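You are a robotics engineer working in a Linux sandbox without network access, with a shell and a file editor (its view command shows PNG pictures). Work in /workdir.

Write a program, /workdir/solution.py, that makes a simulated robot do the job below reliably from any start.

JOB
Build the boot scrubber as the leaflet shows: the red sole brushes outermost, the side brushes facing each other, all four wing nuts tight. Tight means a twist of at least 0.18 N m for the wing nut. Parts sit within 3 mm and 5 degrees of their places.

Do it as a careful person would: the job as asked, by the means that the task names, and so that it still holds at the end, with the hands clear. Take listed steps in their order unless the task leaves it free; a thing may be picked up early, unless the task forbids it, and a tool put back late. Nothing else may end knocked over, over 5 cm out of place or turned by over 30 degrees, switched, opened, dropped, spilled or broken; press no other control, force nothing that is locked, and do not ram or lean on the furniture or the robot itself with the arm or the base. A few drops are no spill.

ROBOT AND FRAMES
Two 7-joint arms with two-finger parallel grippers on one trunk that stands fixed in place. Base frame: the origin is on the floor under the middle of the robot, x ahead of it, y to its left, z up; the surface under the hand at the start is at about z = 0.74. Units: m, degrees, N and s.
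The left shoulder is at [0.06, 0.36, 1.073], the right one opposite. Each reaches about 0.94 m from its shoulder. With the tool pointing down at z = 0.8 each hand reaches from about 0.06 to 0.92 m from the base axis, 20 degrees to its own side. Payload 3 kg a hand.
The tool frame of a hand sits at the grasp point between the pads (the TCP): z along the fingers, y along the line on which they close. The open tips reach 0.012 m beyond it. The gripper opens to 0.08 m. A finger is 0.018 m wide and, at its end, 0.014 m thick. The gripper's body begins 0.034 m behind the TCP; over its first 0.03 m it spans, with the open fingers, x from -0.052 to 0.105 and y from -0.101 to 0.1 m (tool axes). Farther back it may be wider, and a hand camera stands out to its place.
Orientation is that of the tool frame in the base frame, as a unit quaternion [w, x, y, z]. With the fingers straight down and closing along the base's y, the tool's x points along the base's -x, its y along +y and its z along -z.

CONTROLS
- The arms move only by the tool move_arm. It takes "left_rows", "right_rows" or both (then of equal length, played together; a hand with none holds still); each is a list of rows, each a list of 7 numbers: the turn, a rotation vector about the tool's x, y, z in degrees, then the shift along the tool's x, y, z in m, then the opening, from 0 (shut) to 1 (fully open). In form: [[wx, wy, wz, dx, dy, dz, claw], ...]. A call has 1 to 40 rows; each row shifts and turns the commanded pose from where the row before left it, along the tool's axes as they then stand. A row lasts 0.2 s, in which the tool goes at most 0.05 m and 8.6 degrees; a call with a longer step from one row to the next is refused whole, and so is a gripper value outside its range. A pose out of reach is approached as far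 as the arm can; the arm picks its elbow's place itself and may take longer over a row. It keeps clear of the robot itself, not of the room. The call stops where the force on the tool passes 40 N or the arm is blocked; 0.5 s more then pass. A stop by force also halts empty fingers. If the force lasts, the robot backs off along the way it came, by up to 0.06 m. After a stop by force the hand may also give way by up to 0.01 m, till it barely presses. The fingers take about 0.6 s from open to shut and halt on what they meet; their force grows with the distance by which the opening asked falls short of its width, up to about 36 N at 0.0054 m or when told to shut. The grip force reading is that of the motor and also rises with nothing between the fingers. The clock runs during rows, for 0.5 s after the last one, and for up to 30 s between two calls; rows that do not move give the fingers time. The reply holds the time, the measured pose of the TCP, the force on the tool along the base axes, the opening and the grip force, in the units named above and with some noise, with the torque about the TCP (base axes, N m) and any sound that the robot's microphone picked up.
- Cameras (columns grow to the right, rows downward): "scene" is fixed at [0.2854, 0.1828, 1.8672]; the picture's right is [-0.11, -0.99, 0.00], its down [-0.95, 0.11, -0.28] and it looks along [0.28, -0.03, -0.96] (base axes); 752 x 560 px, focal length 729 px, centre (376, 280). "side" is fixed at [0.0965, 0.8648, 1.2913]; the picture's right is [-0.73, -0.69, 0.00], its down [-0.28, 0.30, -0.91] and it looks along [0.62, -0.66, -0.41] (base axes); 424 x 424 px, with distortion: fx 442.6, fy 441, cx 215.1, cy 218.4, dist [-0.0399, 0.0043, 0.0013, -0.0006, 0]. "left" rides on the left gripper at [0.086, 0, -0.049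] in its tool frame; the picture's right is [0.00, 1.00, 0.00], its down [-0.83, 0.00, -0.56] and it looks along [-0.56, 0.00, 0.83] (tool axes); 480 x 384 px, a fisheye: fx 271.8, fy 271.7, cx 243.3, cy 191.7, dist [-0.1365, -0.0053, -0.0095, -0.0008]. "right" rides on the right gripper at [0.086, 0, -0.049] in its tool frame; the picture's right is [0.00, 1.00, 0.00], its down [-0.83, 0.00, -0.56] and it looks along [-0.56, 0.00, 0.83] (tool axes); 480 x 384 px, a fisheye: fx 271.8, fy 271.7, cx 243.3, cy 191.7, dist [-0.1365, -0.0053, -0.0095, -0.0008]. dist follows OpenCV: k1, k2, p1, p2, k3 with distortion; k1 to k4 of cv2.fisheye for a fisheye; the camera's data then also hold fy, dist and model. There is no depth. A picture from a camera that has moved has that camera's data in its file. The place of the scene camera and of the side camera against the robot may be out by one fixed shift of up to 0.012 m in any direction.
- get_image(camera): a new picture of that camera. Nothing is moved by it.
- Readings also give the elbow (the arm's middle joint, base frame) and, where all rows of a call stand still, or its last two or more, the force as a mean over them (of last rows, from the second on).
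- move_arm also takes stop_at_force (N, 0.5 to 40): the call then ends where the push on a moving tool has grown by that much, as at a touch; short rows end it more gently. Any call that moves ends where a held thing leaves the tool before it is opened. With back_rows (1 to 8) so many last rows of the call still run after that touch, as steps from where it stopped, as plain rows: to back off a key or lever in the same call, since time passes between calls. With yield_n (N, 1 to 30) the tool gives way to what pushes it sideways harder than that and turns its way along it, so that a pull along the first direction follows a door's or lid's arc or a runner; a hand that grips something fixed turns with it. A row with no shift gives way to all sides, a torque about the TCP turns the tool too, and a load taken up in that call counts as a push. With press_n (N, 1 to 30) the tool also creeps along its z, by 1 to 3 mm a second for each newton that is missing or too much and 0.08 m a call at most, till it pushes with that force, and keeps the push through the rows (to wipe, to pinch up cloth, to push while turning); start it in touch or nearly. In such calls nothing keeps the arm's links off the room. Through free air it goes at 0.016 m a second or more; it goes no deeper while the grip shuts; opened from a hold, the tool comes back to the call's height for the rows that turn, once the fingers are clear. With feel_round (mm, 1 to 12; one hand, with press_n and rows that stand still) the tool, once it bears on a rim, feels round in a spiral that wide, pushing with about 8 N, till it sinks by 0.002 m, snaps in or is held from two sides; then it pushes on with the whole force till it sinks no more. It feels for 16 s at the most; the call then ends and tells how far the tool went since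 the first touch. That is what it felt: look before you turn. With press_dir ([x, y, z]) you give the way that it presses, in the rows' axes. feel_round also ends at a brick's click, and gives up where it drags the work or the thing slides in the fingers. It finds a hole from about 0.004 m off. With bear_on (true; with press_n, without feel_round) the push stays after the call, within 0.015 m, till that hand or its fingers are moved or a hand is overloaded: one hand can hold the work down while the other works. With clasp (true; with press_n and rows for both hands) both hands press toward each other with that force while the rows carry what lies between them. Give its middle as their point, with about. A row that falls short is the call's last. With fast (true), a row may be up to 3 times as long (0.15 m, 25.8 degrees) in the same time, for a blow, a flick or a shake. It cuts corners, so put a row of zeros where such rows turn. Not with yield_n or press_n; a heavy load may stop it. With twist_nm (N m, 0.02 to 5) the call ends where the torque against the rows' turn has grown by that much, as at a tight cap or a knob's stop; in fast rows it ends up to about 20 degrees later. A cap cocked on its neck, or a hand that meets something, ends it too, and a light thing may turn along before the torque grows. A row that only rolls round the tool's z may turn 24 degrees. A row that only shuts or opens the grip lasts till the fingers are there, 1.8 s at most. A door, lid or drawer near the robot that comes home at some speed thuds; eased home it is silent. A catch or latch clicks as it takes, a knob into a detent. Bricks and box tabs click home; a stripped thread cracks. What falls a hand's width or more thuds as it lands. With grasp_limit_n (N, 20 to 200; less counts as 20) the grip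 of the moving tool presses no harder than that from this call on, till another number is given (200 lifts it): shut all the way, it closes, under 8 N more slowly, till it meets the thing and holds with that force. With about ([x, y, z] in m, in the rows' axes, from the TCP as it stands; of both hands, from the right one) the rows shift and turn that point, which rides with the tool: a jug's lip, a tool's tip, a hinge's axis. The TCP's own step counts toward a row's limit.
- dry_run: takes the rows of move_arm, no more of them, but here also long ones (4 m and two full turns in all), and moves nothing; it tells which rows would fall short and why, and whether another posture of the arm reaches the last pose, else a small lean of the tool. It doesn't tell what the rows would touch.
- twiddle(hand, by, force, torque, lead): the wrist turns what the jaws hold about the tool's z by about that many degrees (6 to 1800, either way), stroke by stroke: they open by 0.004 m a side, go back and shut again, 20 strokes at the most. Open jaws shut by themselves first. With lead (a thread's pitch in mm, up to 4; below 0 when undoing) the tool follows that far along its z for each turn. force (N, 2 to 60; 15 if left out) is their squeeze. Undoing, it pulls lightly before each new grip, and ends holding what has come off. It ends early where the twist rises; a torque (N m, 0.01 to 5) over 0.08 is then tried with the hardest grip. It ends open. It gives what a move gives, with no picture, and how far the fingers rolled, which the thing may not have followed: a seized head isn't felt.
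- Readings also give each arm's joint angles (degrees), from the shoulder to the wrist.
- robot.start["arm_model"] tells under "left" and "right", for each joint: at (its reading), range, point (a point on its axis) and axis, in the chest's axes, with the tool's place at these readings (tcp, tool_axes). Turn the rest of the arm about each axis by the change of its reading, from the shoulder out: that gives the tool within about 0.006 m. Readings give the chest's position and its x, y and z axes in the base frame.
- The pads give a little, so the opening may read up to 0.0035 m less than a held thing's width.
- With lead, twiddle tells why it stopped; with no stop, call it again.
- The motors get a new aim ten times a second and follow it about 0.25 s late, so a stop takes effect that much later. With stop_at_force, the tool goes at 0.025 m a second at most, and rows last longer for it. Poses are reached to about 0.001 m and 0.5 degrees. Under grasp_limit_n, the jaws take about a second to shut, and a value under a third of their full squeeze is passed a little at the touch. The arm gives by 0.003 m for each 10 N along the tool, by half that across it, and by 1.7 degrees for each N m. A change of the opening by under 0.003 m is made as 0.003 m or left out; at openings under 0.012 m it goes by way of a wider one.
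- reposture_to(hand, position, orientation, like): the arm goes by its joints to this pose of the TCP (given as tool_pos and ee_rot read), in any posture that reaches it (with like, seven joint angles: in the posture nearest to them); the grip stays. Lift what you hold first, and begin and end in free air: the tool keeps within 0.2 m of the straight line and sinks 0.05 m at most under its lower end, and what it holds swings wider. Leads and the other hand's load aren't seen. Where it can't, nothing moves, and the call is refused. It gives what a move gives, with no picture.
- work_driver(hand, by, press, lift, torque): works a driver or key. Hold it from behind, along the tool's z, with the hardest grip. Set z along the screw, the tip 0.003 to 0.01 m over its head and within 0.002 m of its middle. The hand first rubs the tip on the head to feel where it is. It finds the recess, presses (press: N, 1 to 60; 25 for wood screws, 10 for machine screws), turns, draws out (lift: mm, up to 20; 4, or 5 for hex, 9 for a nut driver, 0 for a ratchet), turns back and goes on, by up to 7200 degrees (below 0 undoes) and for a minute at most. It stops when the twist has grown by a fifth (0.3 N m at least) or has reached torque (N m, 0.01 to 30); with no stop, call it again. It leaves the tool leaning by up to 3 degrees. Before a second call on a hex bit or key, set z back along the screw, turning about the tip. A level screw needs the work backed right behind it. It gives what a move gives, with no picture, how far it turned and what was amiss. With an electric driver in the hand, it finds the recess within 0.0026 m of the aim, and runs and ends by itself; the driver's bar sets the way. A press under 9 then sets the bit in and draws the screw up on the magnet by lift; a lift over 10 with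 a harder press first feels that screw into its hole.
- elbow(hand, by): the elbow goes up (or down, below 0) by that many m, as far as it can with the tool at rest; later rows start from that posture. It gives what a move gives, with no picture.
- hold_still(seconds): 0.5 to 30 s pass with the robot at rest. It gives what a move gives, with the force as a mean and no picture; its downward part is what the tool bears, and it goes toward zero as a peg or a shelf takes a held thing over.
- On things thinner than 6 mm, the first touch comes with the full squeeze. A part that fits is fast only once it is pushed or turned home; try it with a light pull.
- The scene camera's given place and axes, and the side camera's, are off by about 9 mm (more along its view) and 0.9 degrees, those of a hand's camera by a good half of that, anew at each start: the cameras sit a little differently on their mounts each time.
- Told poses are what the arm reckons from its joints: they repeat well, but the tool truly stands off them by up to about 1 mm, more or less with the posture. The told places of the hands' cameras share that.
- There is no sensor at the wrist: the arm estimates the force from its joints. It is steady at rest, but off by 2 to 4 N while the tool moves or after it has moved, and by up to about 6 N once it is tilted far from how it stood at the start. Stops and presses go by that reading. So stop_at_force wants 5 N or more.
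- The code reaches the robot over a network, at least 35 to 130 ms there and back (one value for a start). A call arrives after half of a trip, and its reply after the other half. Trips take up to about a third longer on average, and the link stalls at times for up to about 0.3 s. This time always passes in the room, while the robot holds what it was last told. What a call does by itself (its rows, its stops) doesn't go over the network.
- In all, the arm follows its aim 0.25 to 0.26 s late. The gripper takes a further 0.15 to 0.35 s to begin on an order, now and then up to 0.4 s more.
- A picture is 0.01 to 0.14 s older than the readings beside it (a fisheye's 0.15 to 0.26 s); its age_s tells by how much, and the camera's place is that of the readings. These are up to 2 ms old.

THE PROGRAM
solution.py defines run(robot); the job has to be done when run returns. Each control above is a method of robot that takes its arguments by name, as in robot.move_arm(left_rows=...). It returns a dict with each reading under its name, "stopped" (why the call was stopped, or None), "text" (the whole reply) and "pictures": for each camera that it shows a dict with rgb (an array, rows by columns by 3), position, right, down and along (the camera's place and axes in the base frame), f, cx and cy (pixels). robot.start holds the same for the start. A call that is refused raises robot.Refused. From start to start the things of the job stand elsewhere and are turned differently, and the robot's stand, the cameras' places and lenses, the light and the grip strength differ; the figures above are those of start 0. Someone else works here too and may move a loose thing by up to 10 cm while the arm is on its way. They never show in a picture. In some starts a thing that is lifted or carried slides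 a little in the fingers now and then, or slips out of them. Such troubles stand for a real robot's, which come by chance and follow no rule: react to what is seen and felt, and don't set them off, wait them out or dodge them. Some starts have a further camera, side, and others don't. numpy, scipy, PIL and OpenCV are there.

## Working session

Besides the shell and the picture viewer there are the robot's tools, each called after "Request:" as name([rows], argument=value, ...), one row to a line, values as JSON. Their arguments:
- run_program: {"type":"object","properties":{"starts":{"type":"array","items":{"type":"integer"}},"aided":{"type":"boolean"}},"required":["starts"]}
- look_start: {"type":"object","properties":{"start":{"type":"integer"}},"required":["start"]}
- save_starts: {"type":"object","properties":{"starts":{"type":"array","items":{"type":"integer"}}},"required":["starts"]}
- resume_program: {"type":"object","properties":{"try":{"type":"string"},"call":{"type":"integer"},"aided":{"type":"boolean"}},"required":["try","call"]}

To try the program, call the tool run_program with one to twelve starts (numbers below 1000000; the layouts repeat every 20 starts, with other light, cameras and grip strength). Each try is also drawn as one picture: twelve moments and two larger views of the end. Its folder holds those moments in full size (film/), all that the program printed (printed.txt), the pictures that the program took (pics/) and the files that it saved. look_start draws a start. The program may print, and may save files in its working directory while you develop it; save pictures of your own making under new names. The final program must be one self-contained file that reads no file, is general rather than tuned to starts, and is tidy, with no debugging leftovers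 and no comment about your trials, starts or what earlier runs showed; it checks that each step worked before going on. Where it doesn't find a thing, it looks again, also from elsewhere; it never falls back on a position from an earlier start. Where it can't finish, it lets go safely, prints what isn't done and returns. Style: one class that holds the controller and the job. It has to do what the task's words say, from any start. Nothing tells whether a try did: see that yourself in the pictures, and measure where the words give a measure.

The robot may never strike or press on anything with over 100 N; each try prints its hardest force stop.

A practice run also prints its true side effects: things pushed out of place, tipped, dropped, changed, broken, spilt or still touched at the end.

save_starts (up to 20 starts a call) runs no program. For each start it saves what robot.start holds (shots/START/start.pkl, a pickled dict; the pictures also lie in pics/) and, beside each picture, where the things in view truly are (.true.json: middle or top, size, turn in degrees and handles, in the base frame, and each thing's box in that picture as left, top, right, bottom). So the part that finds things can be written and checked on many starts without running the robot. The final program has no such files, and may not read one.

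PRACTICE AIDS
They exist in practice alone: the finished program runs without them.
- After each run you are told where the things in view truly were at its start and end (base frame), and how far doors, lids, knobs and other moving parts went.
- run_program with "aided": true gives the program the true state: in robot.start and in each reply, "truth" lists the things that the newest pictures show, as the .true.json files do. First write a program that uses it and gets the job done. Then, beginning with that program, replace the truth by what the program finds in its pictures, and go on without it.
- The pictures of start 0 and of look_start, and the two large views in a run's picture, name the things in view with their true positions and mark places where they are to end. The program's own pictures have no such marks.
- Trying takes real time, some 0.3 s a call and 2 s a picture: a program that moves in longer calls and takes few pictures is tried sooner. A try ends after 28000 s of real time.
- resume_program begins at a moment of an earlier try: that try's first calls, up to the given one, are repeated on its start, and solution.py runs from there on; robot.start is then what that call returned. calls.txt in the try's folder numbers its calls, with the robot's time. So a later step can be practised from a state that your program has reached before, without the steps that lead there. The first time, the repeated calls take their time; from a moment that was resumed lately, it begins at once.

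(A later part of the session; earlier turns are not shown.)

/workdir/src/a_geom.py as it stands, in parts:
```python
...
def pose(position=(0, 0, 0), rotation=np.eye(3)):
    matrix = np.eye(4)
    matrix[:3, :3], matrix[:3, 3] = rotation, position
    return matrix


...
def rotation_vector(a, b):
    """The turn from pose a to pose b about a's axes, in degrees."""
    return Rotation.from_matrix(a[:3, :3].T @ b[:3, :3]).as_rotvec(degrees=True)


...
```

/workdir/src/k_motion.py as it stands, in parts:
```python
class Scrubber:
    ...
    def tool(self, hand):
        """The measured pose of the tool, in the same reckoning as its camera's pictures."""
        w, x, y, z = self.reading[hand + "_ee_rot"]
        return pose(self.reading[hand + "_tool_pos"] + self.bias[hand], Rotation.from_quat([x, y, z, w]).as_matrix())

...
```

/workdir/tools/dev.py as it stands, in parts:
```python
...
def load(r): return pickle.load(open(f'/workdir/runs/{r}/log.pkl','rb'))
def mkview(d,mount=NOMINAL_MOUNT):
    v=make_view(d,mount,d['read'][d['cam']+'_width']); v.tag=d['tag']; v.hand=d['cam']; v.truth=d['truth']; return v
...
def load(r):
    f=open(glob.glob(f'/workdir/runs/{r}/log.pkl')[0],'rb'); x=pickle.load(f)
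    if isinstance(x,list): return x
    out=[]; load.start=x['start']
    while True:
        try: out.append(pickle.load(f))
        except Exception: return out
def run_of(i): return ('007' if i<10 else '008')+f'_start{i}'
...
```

```bash
cd /workdir/runs; for s in 11 12 13; do echo == $s; grep -v '^right\|^chest\|^left' 010_start$s/out.txt | cut -c1-170 | awk 'NR<16 || /rest|\[\(/ || NR>30'; done; for s in 10 14 15 17; do echo == $s;  grep -v '^right\|^chest\|^left' 010_start$s/out.txt | cut -c1-260; done
```

```text
== 11
strokes mount [ 1.36  1.96 -1.42] rv [0.51 0.22 0.08] base [664.04  25.47 740.05] rv [   0.01   -0.03 -168.97]
35.3 wing nut [ 617.52 -370.09  748.2 ] rv [  0.     0.   -88.96]
42.4 grasp err [ 1.94  0.09 -0.22] rv [-0.08 -0.24 -0.1 ]
43.6 width 0.0137 37.3
46.4 held [-1.88  0.   15.23] rv [-179.92   -0.15    0.38] -> [-1.66 -0.02 14.65] rv [-179.88   -0.22   -2.53]
51.0 above [ 0.19  1.79 -0.47] rv [0.31 0.1  0.07]
53.9 nut part at [ 85.03  46.38 101.17] stopped in row 9 (right hand): the force on the tool changed by as much as was asked; the commanded pose now lies on the row's lin
56.2 0 [ 84.82  47.82 100.34] 0.0137 [-7.2, 3.3, 0.9] [-0.26, 0.1, -0.16]  {}
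57.8 [([0.59, -0.038, 0.85], 171.0, [0.841, 0.86])]
64.3 1 [82.79 48.25 99.74] 0.0137 [-2.6, 0.1, 1.8] [-0.12, 0.27, 0.0]  {}
71.8 2 [82.62 48.06 98.94] 0.0137 [-2.6, 0.0, 1.3] [-0.21, 0.36, -0.07]  {}
79.2 3 [82.56 48.43 98.84] 0.0137 [-1.3, 1.0, 1.4] [-0.23, 0.05, -0.01]  {}
86.9 4 [82.64 48.35 98.23] 0.0137 [-2.8, 1.3, 2.4] [-0.16, -0.05, -0.17]  {}
88.1 [([0.59, -0.038, 0.848], 171.0, [0.839, 0.858])]
95.2 5 [82.77 48.62 97.65] 0.0137 [-0.3, 1.4, 1.2] [-0.22, 0.13, -0.14]  {}
122.7 [([0.59, -0.038, 0.846], 171.0, [0.837, 0.856])]
154.0   rest 0.0 [-0.15, 0.04, -0.03] None
155.4 [([0.605, -0.009, 0.845], -51.0, [0.836, 0.854])]
185.9 [([0.534, -0.019, 0.845], -45.0, [0.836, 0.854])]
192.3 17 [86.1  45.45 91.12] 0.0 [-0.4, 2.0, 1.1] [-0.27, 0.06, -0.03]  {}
199.7 18 [85.84 46.04 90.62] 0.0 [-1.5, 0.6, 1.8] [0.0, -0.07, 0.03]  {}
207.6 19 [85.82 45.91 89.52] 0.0 [0.2, 0.9, 0.1] [-0.2, 0.19, -0.2]  {}
215.3 20 [86.04 45.46 89.32] 0.0 [-0.1, 0.9, 2.1] [-0.19, 0.0, -0.01]  {}
216.7 [([0.534, -0.019, 0.845], -45.0, [0.836, 0.854])]
223.2 21 [86.25 46.33 89.08] 0.0 [0.4, 0.8, 1.9] [-0.13, 0.13, -0.02]  {}
231.2 22 [85.99 46.23 88.68] 0.0 [-0.1, 1.2, 2.2] [-0.32, 0.09, -0.08]  {}
238.9 23 [86.1  45.55 88.48] 0.0 [-0.4, 0.9, 2.4] [-0.01, -0.06, -0.06]  {}
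246.6 24 [86.36 45.44 87.48] 0.0 [-0.4, 1.7, 3.3] [-0.15, 0.12, -0.01]  {}
247.8 [([0.533, -0.02, 0.845], -45.0, [0.836, 0.854])]
254.2 25 [86.37 46.01 86.71] 0.0 [0.8, 1.6, 2.3] [-0.15, 0.13, -0.09]  {}
262.0 26 [86.14 45.7  86.41] 0.0 [-0.2, 0.9, 1.4] [-0.11, -0.05, -0.13]  {}
269.9 27 [86.66 45.73 86.01] 0.0 [-0.7, 0.1, 2.5] [-0.09, -0.02, -0.15]  {}
276.7 let go 0502
278.1 [{'name': 'scrubber base', 'centre': [0.628, -0.014, 0.795], 'size': [0.23, 0.2, 0.11], 'yaw': 157.0, 'tilt': 0, 'foot_top_z': [0.74, 0.85]}]
real 301 s, cpu 2 s, calls 154, pics 20
== 12
strokes3 mount [-3.53 -1.68 -0.99] rv [ 0.26  0.38 -0.2 ] base [675.65  -8.87 740.11] rv [-0.01  0.01  0.06]
32.5 wing nut [ 551.22 -369.75  748.2 ] rv [ -0.    -0.   -90.31]
39.5 grasp err [-0.35 -0.76 -0.21] rv [0.   0.16 0.1 ]
40.7 width 0.0137 34.0
43.2 held [ 0.31  0.   15.21] rv [180.    -0.15   0.25] -> [ 0.38 -0.09 14.48] rv [179.95  -0.22   1.25]
47.3 above [ 0.55 -0.44 -0.24] rv [ 0.15 -0.06 -0.12]
49.8 nut part at [-84.29 -45.97 100.64] stopped in row 9 (right hand): the force on the tool changed by as much as was asked; the commanded pose now lies on the row's lin
53.2 0 [-85.21 -45.92 100.33] 0.0137 [0.9, 1.2, 0.2] [-0.25, 0.29, 0.03]  {}
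54.4 [([0.591, -0.055, 0.851], 160.0, [0.841, 0.86])]
60.6 1 [-84.62 -46.79  99.91] 0.0137 [1.0, 0.5, 1.7] [-0.04, 0.25, 0.17] stopped in row 3 (right hand): the torque grew by the amount {}
62.5   rest 0.0137 [0.16, -0.11, 0.02] None
70.6 2 [-85.33 -45.93  98.81] 0.0137 [-0.5, 3.6, 0.4] [0.02, 0.27, 0.06]  {}
79.3 3 [-85.66 -45.92  98.71] 0.0137 [-1.2, 1.3, 0.9] [0.13, 0.33, 0.21]  {}
88.1 4 [-85.8  -46.23  98.01] 0.0137 [-3.8, -0.6, 1.1] [0.17, 0.27, 0.05]  {}
89.3 [([0.59, -0.056, 0.849], 155.0, [0.839, 0.858])]
124.6 [([0.59, -0.056, 0.847], 155.0, [0.837, 0.856])]
141.8   rest 0.0137 [0.02, -0.04, 0.02] None
158.9   rest 0.0 [0.17, 0.2, 0.03] stopped in row 6 (right hand): the held thing left the tool; the commanded pose is now the measured one
160.1 [([0.596, -0.035, 0.845], -32.0, [0.836, 0.854])]
192.2 16 [-88.29 -49.04  90.48] 0.0 [0.7, 0.4, 2.0] [-0.21, 0.2, 0.01]  {}
193.3 [([0.534, -0.058, 0.845], -26.0, [0.836, 0.854])]
201.3 17 [-88.18 -48.41  89.71] 0.0 [0.0, -1.9, 0.6] [0.16, 0.21, -0.22]  {}
209.6 18 [-88.22 -48.69  89.31] 0.0 [-0.3, -0.8, 1.6] [0.04, 0.07, 0.0]  {}
217.9 19 [-88.33 -48.16  89.41] 0.0 [2.1, -1.6, 1.1] [0.18, 0.13, 0.19]  {}
226.2 20 [-88.01 -48.21  88.81] 0.0 [0.8, -2.6, 0.1] [0.2, 0.18, 0.09]  {}
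227.5 [([0.533, -0.059, 0.845], -26.0, [0.836, 0.854])]
235.9 21 [-88.76 -47.94  88.01] 0.0 [0.6, -1.5, -0.2] [0.02, 0.14, -0.13]  {}
244.4 22 [-88.64 -48.27  87.91] 0.0 [-0.6, -0.9, 1.6] [0.05, 0.02, 0.18]  {}
252.5 23 [-88.46 -48.84  86.51] 0.0 [-0.6, -1.1, 1.7] [-0.1, 0.04, -0.16]  {}
261.0 24 [-88.28 -48.45  86.51] 0.0 [-0.2, 0.2, -0.4] [0.01, 0.15, -0.16]  {}
262.4 [([0.533, -0.062, 0.845], -25.0, [0.836, 0.854])]
269.8 25 [-88.05 -48.57  85.4 ] 0.0 [-0.1, 0.0, 0.6] [-0.11, 0.05, 0.11]  {}
277.4 26 [-87.89 -46.81  85.4 ] 0.0 [0.6, -1.1, 1.7] [-0.04, -0.02, -0.06] stopped in row 4 (right hand): the torque grew by the amount {}
279.3   rest 0.0 [0.09, 0.46, 0.08] None
288.6 27 [-87.97 -47.83  84.8 ] 0.0 [-0.1, -1.8, 2.6] [0.13, 0.16, -0.03]  {}
295.3 let go .0498
296.7 [{'name': 'scrubber base', 'centre': [0.62, -0.026, 0.795], 'size': [0.23, 0.2, 0.11], 'yaw': -5.0, 'tilt': 0, 'foot_top_z': [0.74, 0.85]}]
real 355 s, cpu 2 s, calls 185, pics 20
== 13
strokes2 mount [1.41 1.64 3.62] rv [-0.08 -0.12  0.12] base [627.13   6.09 739.59] rv [ -0.04  -0.   -93.53]
34.1 wing nut [ 616.48 -369.75  748.2 ] rv [  0.     0.   -90.07]
41.1 grasp err [-0.67  0.55 -0.97] rv [-0.16  0.16  0.01]
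42.3 width 0.0137 28.7
44.8 held [ 0.63  0.   15.97] rv [-179.84    0.02   -0.26] -> [ 1.37 -0.03 15.24] rv [-179.83   -0.01   -0.51]
49.2 above [-1.06 -0.64 -0.76] rv [0.22 0.08 0.01]
51.7 nut part at [ 84.69 -46.62 100.9 ] stopped in row 9 (right hand): the force on the tool changed by as much as was asked; the commanded pose now lies on the row's lin
54.0 0 [ 84.92 -46.6  100.5 ] 0.0137 [4.8, -0.9, 1.3] [-0.03, -0.08, 0.3]  {}
55.6 [([0.576, -0.076, 0.851], 166.0, [0.841, 0.86])]
61.9 1 [ 85.18 -46.08  99.8 ] 0.0137 [4.0, 0.9, 0.7] [0.04, -0.06, 0.13]  {}
69.7 2 [ 85.23 -46.22  99.3 ] 0.0137 [4.2, 1.6, -0.2] [-0.18, -0.09, 0.16]  {}
77.7 3 [ 85.12 -46.06  99.2 ] 0.0137 [5.0, -2.0, -0.5] [0.14, 0.07, 0.12]  {}
85.5 4 [ 85.24 -46.45  98.1 ] 0.0137 [3.9, 1.1, 0.0] [-0.21, -0.01, 0.12]  {}
87.3 [([0.575, -0.076, 0.849], 165.0, [0.839, 0.858])]
93.3 5 [ 85.02 -47.14  97.81] 0.0137 [2.9, -0.3, 0.2] [-0.15, -0.02, 0.01]  {}
117.5 [([0.575, -0.076, 0.847], 166.0, [0.837, 0.856])]
147.6   rest 0.0 [-0.13, 0.01, 0.14] stopped in row 6 (right hand): the held thing left the tool; the commanded pose is now the measured one
148.9 [([0.577, -0.046, 0.845], -25.0, [0.836, 0.854])]
178.8 [([0.526, -0.045, 0.845], -26.0, [0.836, 0.854])]
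185.2 17 [ 92.54 -45.19  93.57] 0.0 [-0.5, 0.3, 1.2] [0.04, 0.08, 0.04]  {'stops so far': '2, the hardest at 40 N'}
193.0 18 [ 93.19 -45.51  93.27] 0.0 [-0.4, 1.2, -0.6] [-0.24, 0.03, 0.13]  {'stops so far': '2, the hardest at 40 N'}
200.6 19 [ 92.02 -45.22  93.17] 0.0 [0.4, 0.8, 0.6] [-0.01, -0.06, 0.05]  {'stops so far': '2, the hardest at 40 N'}
208.3 20 [ 92.96 -45.29  92.37] 0.0 [-0.2, 1.0, 1.4] [-0.16, 0.0, 0.02]  {'stops so far': '2, the hardest at 40 N'}
209.6 [([0.527, -0.045, 0.845], -26.0, [0.836, 0.854])]
216.3 21 [ 92.53 -45.33  91.87] 0.0 [-0.7, 1.6, 0.1] [-0.21, -0.05, 0.17]  {'stops so far': '2, the hardest at 40 N'}
224.1 22 [ 91.84 -45.3   91.67] 0.0 [-1.6, 0.7, 0.6] [0.06, -0.2, -0.04]  {'stops so far': '2, the hardest at 40 N'}
231.8 23 [ 91.9  -44.69  91.17] 0.0 [-0.4, 1.1, -0.1] [-0.14, -0.08, 0.14]  {'stops so far': '2, the hardest at 40 N'}
239.2 24 [ 92.53 -45.5   90.67] 0.0 [0.1, 0.6, 0.8] [-0.02, 0.07, 0.12]  {'stops so far': '2, the hardest at 40 N'}
240.6 [([0.527, -0.045, 0.845], -26.0, [0.836, 0.854])]
246.6 25 [ 92.79 -45.13  89.71] 0.0 [-0.8, 0.3, 0.5] [-0.01, -0.03, 0.04]  {'stops so far': '2, the hardest at 40 N'}
254.4 26 [ 92.9  -45.33  89.52] 0.0 [0.2, 0.4, 1.9] [-0.09, 0.08, 0.16]  {'stops so far': '2, the hardest at 40 N'}
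262.2 27 [ 92.32 -45.43  89.12] 0.0 [0.3, 0.8, 1.3] [-0.1, -0.03, 0.1]  {'stops so far': '2, the hardest at 40 N'}
269.0 let go int angles: [96.2, 79.5, -81.8, 113.0, 83.1, 78.9, -60.9]
stops so far: 2, the hardest at 40 N
270.3 [{'name': 'scrubber base', 'centre': [0.594, 0.024, 0.795], 'size': [0.23, 0.2, 0.11], 'yaw': -106.0, 'tilt': 0, 'foot_top_z': [0.74, 0.85]}, {'name': 'wing nut', '
real 306 s, cpu 2 s, calls 154, pics 20
== 10
side mount [-4.37  0.34  8.15] rv [-0.71 -0.26  0.29] base [706.28   4.73 740.38] rv [  0.    -0.02 177.03]
33.6 side brush [ 698.39 -235.97  748.7 ] rv [  0.03  -0.02 -89.88]
40.4 grasp err [ 0.55 -0.35  0.13] rv [-0.11  0.25 -0.21]
42.1 width 0.0512 41.5
44.9 held [-0.71  0.   25.9 ] rv [-179.89   -0.32   -0.38] -> [-1.55 -0.09 26.42] rv [-179.91   -0.25   -0.16]
44.9 held [-1.83 13.41 26.08] rv [-179.27   -0.67   -0.76]
48.7 above [ 1.1   0.44 -0.09] rv [ 0.1   0.03 -0.28]
50.6 side part at [ 85.15   0.08 109.06] stopped in row 6 (right hand): the force on the tool changed by as much as was asked; the commanded pose now lies on the row's line, as far along as the tool got [-0.2, 0.8, -1.3]
58.3 feel [84.88 -1.04 38.96] clock: 58.3
59.9 side part at [84.61 -1.43 38.74] stopped in row 4 (right hand): the force on the tool changed by as much as was asked; the commanded pose now lies on the row's line, as far along as the tool got [1.0, 0.2, -1.1]
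60.9 let go : 0.0664
62.5 [{'name': 'scrubber base', 'centre': [0.706, 0.006, 0.795], 'size': [0.23, 0.2, 0.11], 'yaw': 177.0, 'tilt': 0, 'foot_top_z': [0.74, 0.85]}, {'name': 'side brush', 'centre': [0.635, 0.01, 0.78], 'size': [0.052, 0.17, 0.036], 'yaw': -2.0, 'tilt': 1, 'foot_
69.4 side brush [ 784.62 -236.02  748.7 ] rv [  0.01  -0.01 -89.92]
76.3 grasp err [0.39 1.09 0.1 ] rv [0.06 0.08 0.24]
78.0 width 0.0512 42.0
80.8 held [-0.36  0.   19.88] rv [179.94  -0.38   0.13] -> [-0.4   0.02 19.29] rv [179.93  -0.41   1.07]
80.8 held [-1.55 12.98 19.47] rv [-178.78   -0.33   -0.78]
88.1 above [-0.66 -1.04  0.97] rv [-0.22  0.01  0.32]
92.8 side part at [-84.34  -0.05  75.46] None [4.6, 1.7, -1.2]
93.9 let go h: 0.0664
95.3 [{'name': 'scrubber base', 'centre': [0.706, 0.006, 0.795], 'size': [0.23, 0.2, 0.11], 'yaw': 177.0, 'tilt': 0, 'foot_top_z': [0.74, 0.85]}, {'name': 'side brush', 'centre': [0.635, 0.01, 0.78], 'size': [0.052, 0.17, 0.036], 'yaw': -2.0, 'tilt': 1, 'foot_
real 147 s, cpu 2 s, calls 57, pics 22
== 14
lynut mount [ -1.09   1.   -10.23] rv [-0.34  0.21 -0.3 ] base [695.06   6.81 740.23] rv [  0.     0.01 -96.24]
25.1 [((np.float64(0.30440002909515756), np.float64(36.69843031993142)), -25), ((np.float64(0.2915273055104127), np.float64(111.64077635968519)), 42)]
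34.2 wing nut [ 549.45 -411.68  755.7 ] rv [   3.29 -125.76 -125.76]
42.4 grasp err [ 0.79  0.69 -1.01] rv [-0.24  0.02  0.12]
43.9 width 0.0326 34.0
46.4 held [ 3.24  0.   18.03] rv [-98.8  -98.77  43.7 ] -> [ 3.24 -0.07 17.69] rv [-98.39 -98.36  44.13]
46.4 tilt 19.999999999999936
46.4 part low -0.01935240478821674 tip low -0.01482061517938014
54.4 None 0.0326
59.1 [ 0.45 -0.12  0.74] [([0.447, -0.12, 0.749], 90.0, 0)]
59.1 [((np.float64(0.1460565172623326), np.float64(70.04778038700618)), -25), ((np.float64(0.08968146327050641), np.float64(78.1412489141928)), 42)]
65.2 wing nut [ 631.48 -341.53  755.7 ] rv [83.58 39.46 39.46]
69.6 grasp err [ 12.26   1.76 -20.48] rv [-1.78 -0.05 -1.87]
70.9 width 0.0 24.8
73.4 held [-8.1   0.   37.43] rv [ -96.24 -100.83   43.11] -> [-8.21  0.   37.2 ] rv [ -96.22 -100.8    43.13]
73.4 tilt 19.999999999999993
73.4 part low -0.019352404788216735 tip low -0.01482061517938014
79.3 None 0.0
84.1 [ 0.51 -0.12  0.74] [([0.447, -0.12, 0.749], 90.0, 0)]
real 101 s, cpu 2 s, calls 50, pics 17
== 15
25.3 [((np.float64(0.1978290045620309), np.float64(128.0914706259477)), -25), ((np.float64(0.1891286992788488), np.float64(20.13324228527094)), 42), ((np.float64(0.1738015564134623), np.float64(20.220430968449676)), -25), ((np.float64(0.14929414954963716), np.
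34.0 spacer [651.04 235.29 748.7 ] rv [  1.95 126.39 126.39]
41.5 grasp err [-0.18  0.25  0.6 ] rv [ 0.06  0.01 -0.21]
42.8 width 0.0171 36.9
45.6 held [-4.96  0.   10.49] rv [-87.42  87.05 -55.53] -> [-4.29  0.07  9.75] rv [-87.77  87.38 -55.19]
45.6 tilt 16.99999999999999
45.6 part low -0.013812161870754965 tip low -0.014717870705602846
53.1 None 0.0171
59.6 [0.45 0.12 0.74] [([0.457, 0.118, 0.751], -124.0, 180)]
59.6 [((np.float64(-0.023459505310998163), np.float64(29.316051681406066)), -25), ((np.float64(-0.09217816375528587), np.float64(118.68497904257708)), 42), ((np.float64(0.1300500687461026), np.float64(118.68537681652253)), -25), ((np.float64(0.1484154963188169
66.5 spacer [781.17 356.01 748.7 ] rv [69.55 68.87 68.87]
71.7 grasp err [-0.41 -0.34  0.5 ] rv [ 0.09  0.18 -0.11]
73.1 width 0.0171 37.1
75.7 held [15.21  0.    1.34] rv [-50.7  -50.68  79.42] -> [16.33 -0.13  0.67] rv [-50.54 -50.49  79.48]
75.7 tilt 163.0
75.7 part low -0.013812161870754897 tip low -0.014717870705602846
80.4 stopped in row 3 (left hand): the force on the tool changed by as much as was asked; the commanded pose now lies on the row's line, as far along as the tool got 0.0171
85.4 [0.51 0.12 0.74] [([0.457, 0.118, 0.751], -124.0, 180), ([0.554, 0.123, 0.763], 91.0, 90)]
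real 110 s, cpu 2 s, calls 50, pics 17
== 17
lynut mount [-1.36  6.07 -5.47] rv [ 0.29 -0.3  -0.16] base [624.73 -34.83 739.55] rv [  0.02  -0.02 -89.96]
23.1 [((np.float64(0.21817484217618333), np.float64(2.0231482649844565)), -25), ((np.float64(0.1766156913831497), np.float64(146.25715118840307)), 42)]
32.3 wing nut [ 577.59 -452.17  755.7 ] rv [ 34.7  106.62 106.62]
39.5 grasp err [ 0.38  0.42 -0.11] rv [-0.09  0.15 -0.15]
41.3 width 0.0329 22.3
43.9 held [ 3.62  0.   17.13] rv [-98.79 -99.12  43.88] -> [ 3.9   0.03 16.38] rv [-98.57 -98.89  44.11]
43.9 tilt 19.999999999999954
43.9 part low -0.01935240478821676 tip low -0.01482061517938014
51.8 None 0.0329
56.2 [ 0.45 -0.12  0.74] [([0.447, -0.12, 0.749], 91.0, 0)]
56.2 [((np.float64(0.18641407410130262), np.float64(12.075857532529824)), -25), ((np.float64(0.1542191847939045), np.float64(136.20123880868073)), 42)]
62.4 wing nut [ 629.92 -431.66  755.69] rv [ 24.22 114.06 114.05]
70.0 grasp err [  8.71  -2.17 -11.78] rv [ 0.33 -4.79 -1.15]
71.6 width 0.0 15.4
73.9 held [-2.29  0.   29.08] rv [-95.01 -96.73  48.3 ] -> [-1.52 -0.01 29.74] rv [-95.08 -96.79  48.22]
73.9 tilt 19.999999999999975
73.9 part low -0.01935240478821671 tip low -0.01482061517938014
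81.1 stopped in row 5 (right hand): the force on the tool changed by as much as was asked; the commanded pose now lies on the row's line, as far along as the tool got 0.0
86.0 [ 0.51 -0.12  0.74] [([0.447, -0.12, 0.749], 91.0, 0)]
real 106 s, cpu 2 s, calls 50, pics 17
```

```bash
cd /workdir/runs; for s in 11 12 13; do echo == $s; grep -v '^right\|^chest\|^left' 010_start$s/out.txt | cut -c1-190 | awk '$1>115 && $1<161'; done; grep -n 'torque grew' 010_start13/calls2.txt | cut -c1-200 | head -3; cat > /tmp/a.py <<'E'
import sys; sys.path.insert(0,'/workdir/tools')
from dev import *
for s in (0,3,11,14,17):
  for h in HANDS:
    B=[];Tl=[];R=[]
    for d in load(run_of(s)):
        if d['cam']!=h: continue
        v=mkview(d); b=v.tool[:3,3]-d['read'][h+'_tool_pos']; B.append(b*1e3); Tl.append(v.tool[:3,:3].T@b*1e3)
        w,x,y,z=d['read'][h+'_ee_rot']; R.append(rotation_vector(pose(rotation=Rotation.from_quat([x,y,z,w]).as_matrix()),v.tool))
    print(s,h[0],'base',np.mean(B,0),np.std(B,0),'tool',np.mean(Tl,0),np.std(Tl,0),'rot',np.mean(R,0),np.std(R,0))
E
python3 /tmp/a.py
```

```text
== 11
120.7 8 [82.5  48.47 96.15] 0.0137 [0.0, 1.6, -1.6] [-0.2, 0.09, -0.12]  {}
122.7 [([0.59, -0.038, 0.846], 171.0, [0.837, 0.856])]
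129.1 9 [82.13 48.84 95.85] 0.0137 [-0.5, 0.1, 1.4] [-0.28, 0.08, -0.26]  {}
136.6 10 [82.42 48.58 95.25] 0.0137 [-3.2, -0.5, 0.7] [-0.08, 0.03, -0.09]  {}
144.8 11 [82.12 48.63 94.75] 0.0137 [-1.0, 1.2, 0.9] [-0.11, -0.11, 0.1]  {}
153.2 12 [85.75 45.49 94.13] 0.0 [-1.0, -0.1, 3.7] [-0.02, 0.01, -0.11] stopped in row 8 (right hand): the held thing left the tool; {}
154.0   rest 0.0 [-0.15, 0.04, -0.03] None
155.4 [([0.605, -0.009, 0.845], -51.0, [0.836, 0.854])]
== 12
123.0 8 [-85.63 -45.64  95.74] 0.0137 [-2.4, -2.3, 2.5] [0.52, 0.32, -0.01]  {}
124.6 [([0.59, -0.056, 0.847], 155.0, [0.837, 0.856])]
132.0 9 [-85.32 -46.03  95.67] 0.0137 [1.5, 0.2, -0.4] [0.32, 0.37, -0.04]  {}
140.5 10 [-85.08 -46.78  95.87] 0.0137 [-1.7, -1.6, 0.9] [0.08, -0.06, 0.03] stopped in row 6 (right hand): the torque grew by the amount {}
141.8   rest 0.0137 [0.02, -0.04, 0.02] None
150.2 11 [-85.54 -46.3   94.57] 0.014 [-0.3, 0.0, 2.1] [0.0, 0.06, 0.13]  {}
157.2 12 [-86.5  -44.69  94.37] 0.014 [-1.9, 1.3, 0.3] [-0.11, 0.21, 0.46] stopped in row 3 (right hand): the torque grew by the amount {}
158.9   rest 0.0 [0.17, 0.2, 0.03] stopped in row 6 (right hand): the held thing left the tool; the commanded pose is now the measured one
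160.1 [([0.596, -0.035, 0.845], -32.0, [0.836, 0.854])]
== 13
116.3 8 [ 84.66 -47.27  96.71] 0.0137 [0.4, -2.3, 1.5] [0.11, -0.12, 0.16]  {}
117.5 [([0.575, -0.076, 0.847], 166.0, [0.837, 0.856])]
124.0 9 [ 84.85 -47.56  95.95] 0.0137 [2.2, -0.6, 0.7] [0.06, -0.02, 0.04]  {}
131.6 10 [ 84.74 -47.4   95.45] 0.0137 [1.5, 0.1, -0.5] [-0.08, 0.0, 0.18]  {}
139.1 11 [ 84.77 -47.87  94.65] 0.0139 [1.7, 0.1, 0.5] [0.03, 0.11, 0.3]  {}
145.5 12 [ 83.18 -49.69  94.85] 0.0146 [-3.8, 2.3, 1.8] [0.06, 0.01, 0.37] stopped in row 4 (right hand): the torque grew by the amount {}
147.6   rest 0.0 [-0.13, 0.01, 0.14] stopped in row 6 (right hand): the held thing left the tool; the commanded pose is now the measured one
148.9 [([0.577, -0.046, 0.845], -25.0, [0.836, 0.854])]
155.4 13 [ 86.69 -50.54  93.99] 0.0 [-0.1, 0.1, 0.0] [0.1, -0.04, 0.08]  {}
83:83 145.5 move_arm r 8 {'twist_nm': 0.5} [0.5724, -0.074, 0.8504] w 0.0146 29.1 F [-3.8, 2.3, 1.8] T [0.06, 0.01, 0.37] stopped in row 4 (right hand): the torque grew by the amount asked; the comman
0 l base [ 0.48 -0.79 -0.16] [0.14 0.18 0.18] tool [-0.35 -0.67  0.15] [0.34 0.47 0.19] rot [ 0.03 -0.03  0.04] [0.03 0.05 0.05]
0 r base [-0.58 -0.28  0.05] [0.16 0.23 0.17] tool [ 0.45 -0.2  -0.03] [0.34 0.37 0.16] rot [-0.   -0.04  0.04] [0.04 0.05 0.05]
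3 l base [-0.87  0.55 -0.32] [0.16 0.17 0.14] tool [0.64 0.5  0.34] [0.36 0.56 0.16] rot [-0.01  0.02 -0.04] [0.04 0.04 0.04]
3 r base [ 0.4   0.56 -0.04] [0.15 0.17 0.12] tool [-0.3   0.47  0.02] [0.34 0.33 0.12] rot [-0.01  0.04 -0.02] [0.03 0.04 0.04]
11 l base [ 0.61  0.56 -0.16] [0.23 0.19 0.17] tool [-0.47  0.48  0.14] [0.46 0.34 0.18] rot [ 0.02 -0.03 -0.05] [0.05 0.05 0.04]
11 r base [ 0.23 -0.55 -0.07] [0.24 0.17 0.16] tool [-0.23 -0.36  0.06] [0.41 0.31 0.16] rot [ 0.03 -0.03 -0.05] [0.05 0.04 0.04]
14 l base [ 0.99 -0.18 -0.29] [0.21 0.15 0.16] tool [-0.79 -0.04  0.26] [0.41 0.56 0.15] rot [-0.01 -0.01 -0.06] [0.05 0.05 0.04]
14 r base [-0.51 -0.67  0.04] [0.09 0.15 0.15] tool [ 0.35 -0.57 -0.02] [0.36 0.4  0.14] rot [ 0.01  0.   -0.06] [0.03 0.04 0.03]
17 l base [-0.32 -0.73 -0.2 ] [0.18 0.16 0.14] tool [ 0.17 -0.54  0.21] [0.51 0.33 0.14] rot [ 0.04  0.   -0.06] [0.04 0.05 0.04]
17 r base [-1.13  0.5  -0.5 ] [0.4  0.43 0.16] tool [1.22 0.29 0.55] [0.41 0.29 0.13] rot [ 0.02 -0.01 -0.07] [0.04 0.04 0.04]
```

```bash
cd /workdir; ls; ls src tools runs; wc -l src/* tools/*; cat src/a_geom.py
```

```text
pics
runs
shots
solution.py
src
start0
tools
v
runs:
002_start0
003_start2
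004_start0
004_start1
004_start10
004_start8
005_start2
006_start2
007_start0
007_start1
007_start2
007_start3
007_start4
007_start5
007_start6
007_start7
007_start8
007_start9
008_start10
008_start11
008_start12
008_start13
008_start14
008_start15
008_start16
008_start17
008_start18
008_start19
009_start11
009_start12
009_start13
009_start14
009_start17
009_start19
010_start10
010_start11
010_start12
010_start13
010_start14
010_start15
010_start17

src:
a_geom.py
b_models.py
c_vision.py
k_motion.py

tools:
__pycache__
ba.py
calfit.py
calfit2.py
cam0.py
ctl0.py
dev.py
dev_old.py
partfit.py
rec.py
shapefit.py
src_old
t1.py
t2.py
t3.py
t4.py
t5.py
tr.py
    154 src/a_geom.py
     76 src/b_models.py
    156 src/c_vision.py
    116 src/k_motion.py
      0 tools/__pycache__
     57 tools/ba.py
     45 tools/calfit.py
     52 tools/calfit2.py
     16 tools/cam0.py
     35 tools/ctl0.py
     36 tools/dev.py
     30 tools/dev_old.py
     54 tools/partfit.py
     26 tools/rec.py
     48 tools/shapefit.py
      0 tools/src_old
     27 tools/t1.py
     22 tools/t2.py
     15 tools/t3.py
     22 tools/t4.py
      9 tools/t5.py
      7 tools/tr.py
   1003 total
"""Builds the boot scrubber shown on the leaflet with a two-armed robot.

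Every part is found with the hand cameras: colours propose it, and the edges of its known shape
fix its pose. Grips are chosen by checking reach and clearance against a model of the table.
"""
from functools import lru_cache
from itertools import product
from types import SimpleNamespace as Record

import cv2
import numpy as np
from scipy.spatial import ConvexHull
from scipy.spatial.transform import Rotation

MM = 0.001
TABLE = 0.740
X, Y, Z = np.eye(3)
HANDS = ("left", "right")


# ---------------------------------------------------------------- poses (4 x 4 matrices)

def pose(position=(0, 0, 0), rotation=np.eye(3)):
    matrix = np.eye(4)
    matrix[:3, :3], matrix[:3, 3] = rotation, position
    return matrix


def shift(x=0.0, y=0.0, z=0.0):
    return pose((x, y, z))


def turn(axis, degrees):
    return pose(rotation=Rotation.from_rotvec(np.radians(degrees) * np.asarray(axis, float)).as_matrix())


def nudge(step):
    """The pose of a small step: a shift, then a rotation vector in radians."""
    return pose(step[:3], Rotation.from_rotvec(step[3:]).as_matrix())


def inverse(matrix):
    return pose(-matrix[:3, :3].T @ matrix[:3, 3], matrix[:3, :3].T)


def apply(matrix, points):
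    return points @ matrix[:3, :3].T + matrix[:3, 3]


def unit(vector):
    return vector / (np.linalg.norm(vector, axis=-1, keepdims=True) + 1e-12)


def rotation_vector(a, b):
    """The turn from pose a to pose b about a's axes, in degrees."""
    return Rotation.from_matrix(a[:3, :3].T @ b[:3, :3]).as_rotvec(degrees=True)


def distance(a, b):
    return float(np.linalg.norm(a[:3, 3] - b[:3, 3]))


def angle(a, b):
    return float(np.linalg.norm(rotation_vector(a, b)))


def angle_between(u, v):
    return float(np.degrees(np.arccos(np.clip(unit(u) @ unit(v), -1, 1))))


def heading(vector):
    return float(np.degrees(np.arctan2(vector[1], vector[0])))


DOWN = turn(Y, 180)


# ---------------------------------------------------------------- shapes: unions of convex solids

def solid(corners, material="", edges=True):
    """The convex hull of corners given in mm."""
    corners = np.asarray(corners, float) * MM
    hull = ConvexHull(corners)
    planes = np.unique(hull.equations.round(7), axis=0)
    return Record(corners=corners, hull=hull, normals=planes[:, :3], offsets=planes[:, 3],
                  material=material, edges=edges, middle=corners.mean(0),
                  radius=np.linalg.norm(corners - corners.mean(0), axis=1).max())


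def box(xs, ys, zs, material="", edges=True):
    return solid(list(product(xs, ys, zs)), material, edges)


def circle(x, y, z, radius, count=24):
    a = np.arange(count) * 2 * np.pi / count
    return np.column_stack([x + radius * np.cos(a), y + radius * np.sin(a), np.full(count, z)])


def lathe(x, y, profile, material="", edges=True):
    """A round solid about an upright axis; the profile lists (z, radius)."""
    return solid(np.vstack([circle(x, y, z, radius) for z, radius in profile]), material, edges)


def depth_in(body, points):
    """How far points lie outside a solid (negative inside); too small only near its corners."""
    return (points @ body.normals.T + body.offsets).max(-1)


def shape(solids, holes=(), spacing=3.0):
    """Solids with points along their edges; holes are (x, y, z, radius, +1 on top or -1 below)."""
    rows = []
    for index, body in enumerate(solids):
        hull = body.hull
        for face, (corners, neighbours) in enumerate(zip(hull.simplices, hull.neighbors)):
            for k, other in enumerate(neighbours):
                n1, n2 = hull.equations[face, :3], hull.equations[other, :3]
                if other < face or n1 @ n2 > 0.9999 or not body.edges:
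                    continue
                a, b = body.corners[np.delete(corners, k)]
                length = np.linalg.norm(b - a)
                count = max(1, round(length / (spacing * MM)))
                for t in (np.arange(count) + 0.5) / count:
                    rows.append([*(a + t * (b - a)), *((b - a) / length), *n1, *n2, n1 @ n2 > 0.9, index])
    for x, y, z, radius, side in holes:
        for point in circle(0, 0, 0, 1, 16):
            rows.append([*((np.array([x, y, z]) + radius * point) * MM), *np.cross(Z, point),
                         *(side * Z), *(side * Z), False, -1])
    rows = np.array(rows, float).reshape(-1, 14)
    for index, body in enumerate(solids):
        rows = rows[(rows[:, 13] == index) | (rows[:, 13] < 0) | (depth_in(body, rows[:, :3]) > -0.05 * MM)]
    corners = np.vstack([body.corners for body in solids])
    return Record(solids=solids, points=rows[:, :3], tangents=rows[:, 3:6], faces=(rows[:, 6:9], rows[:, 9:12]),
                  rounded=rows[:, 12] > 0, owner=rows[:, 13].astype(int),
                  corners=corners, middle=(corners.min(0) + corners.max(0)) / 2)


def hidden_by(solids, eye, points, margin=0.0):
    """Which points cannot be seen from the eye; all in the frame of the solids."""
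    hidden = np.zeros(len(points), bool)
    rays = points - eye
    lengths = np.linalg.norm(rays, axis=1)
    rays = rays / lengths[:, None]
    for body in solids:
        to_body = body.middle - eye
        near = np.flatnonzero(to_body @ to_body - (rays @ to_body) ** 2 < (body.radius + 2 * abs(margin)) ** 2)
        if len(near) == 0:
            continue
        slope = rays[near] @ body.normals.T
        slope[np.abs(slope) < 1e-9] = 1e-9
        crossing = (margin - body.offsets - body.normals @ eye) / slope
        enter = np.where(slope < 0, crossing, 0).max(1)
        leave = np.where(slope > 0, crossing, np.inf).min(1)
        hidden[near] |= (enter < leave) & (enter < lengths[near] - 0.5 * MM)
    return hiddenwc: tools/__pycache__: Is a directory
wc: tools/src_old: Is a directory
```

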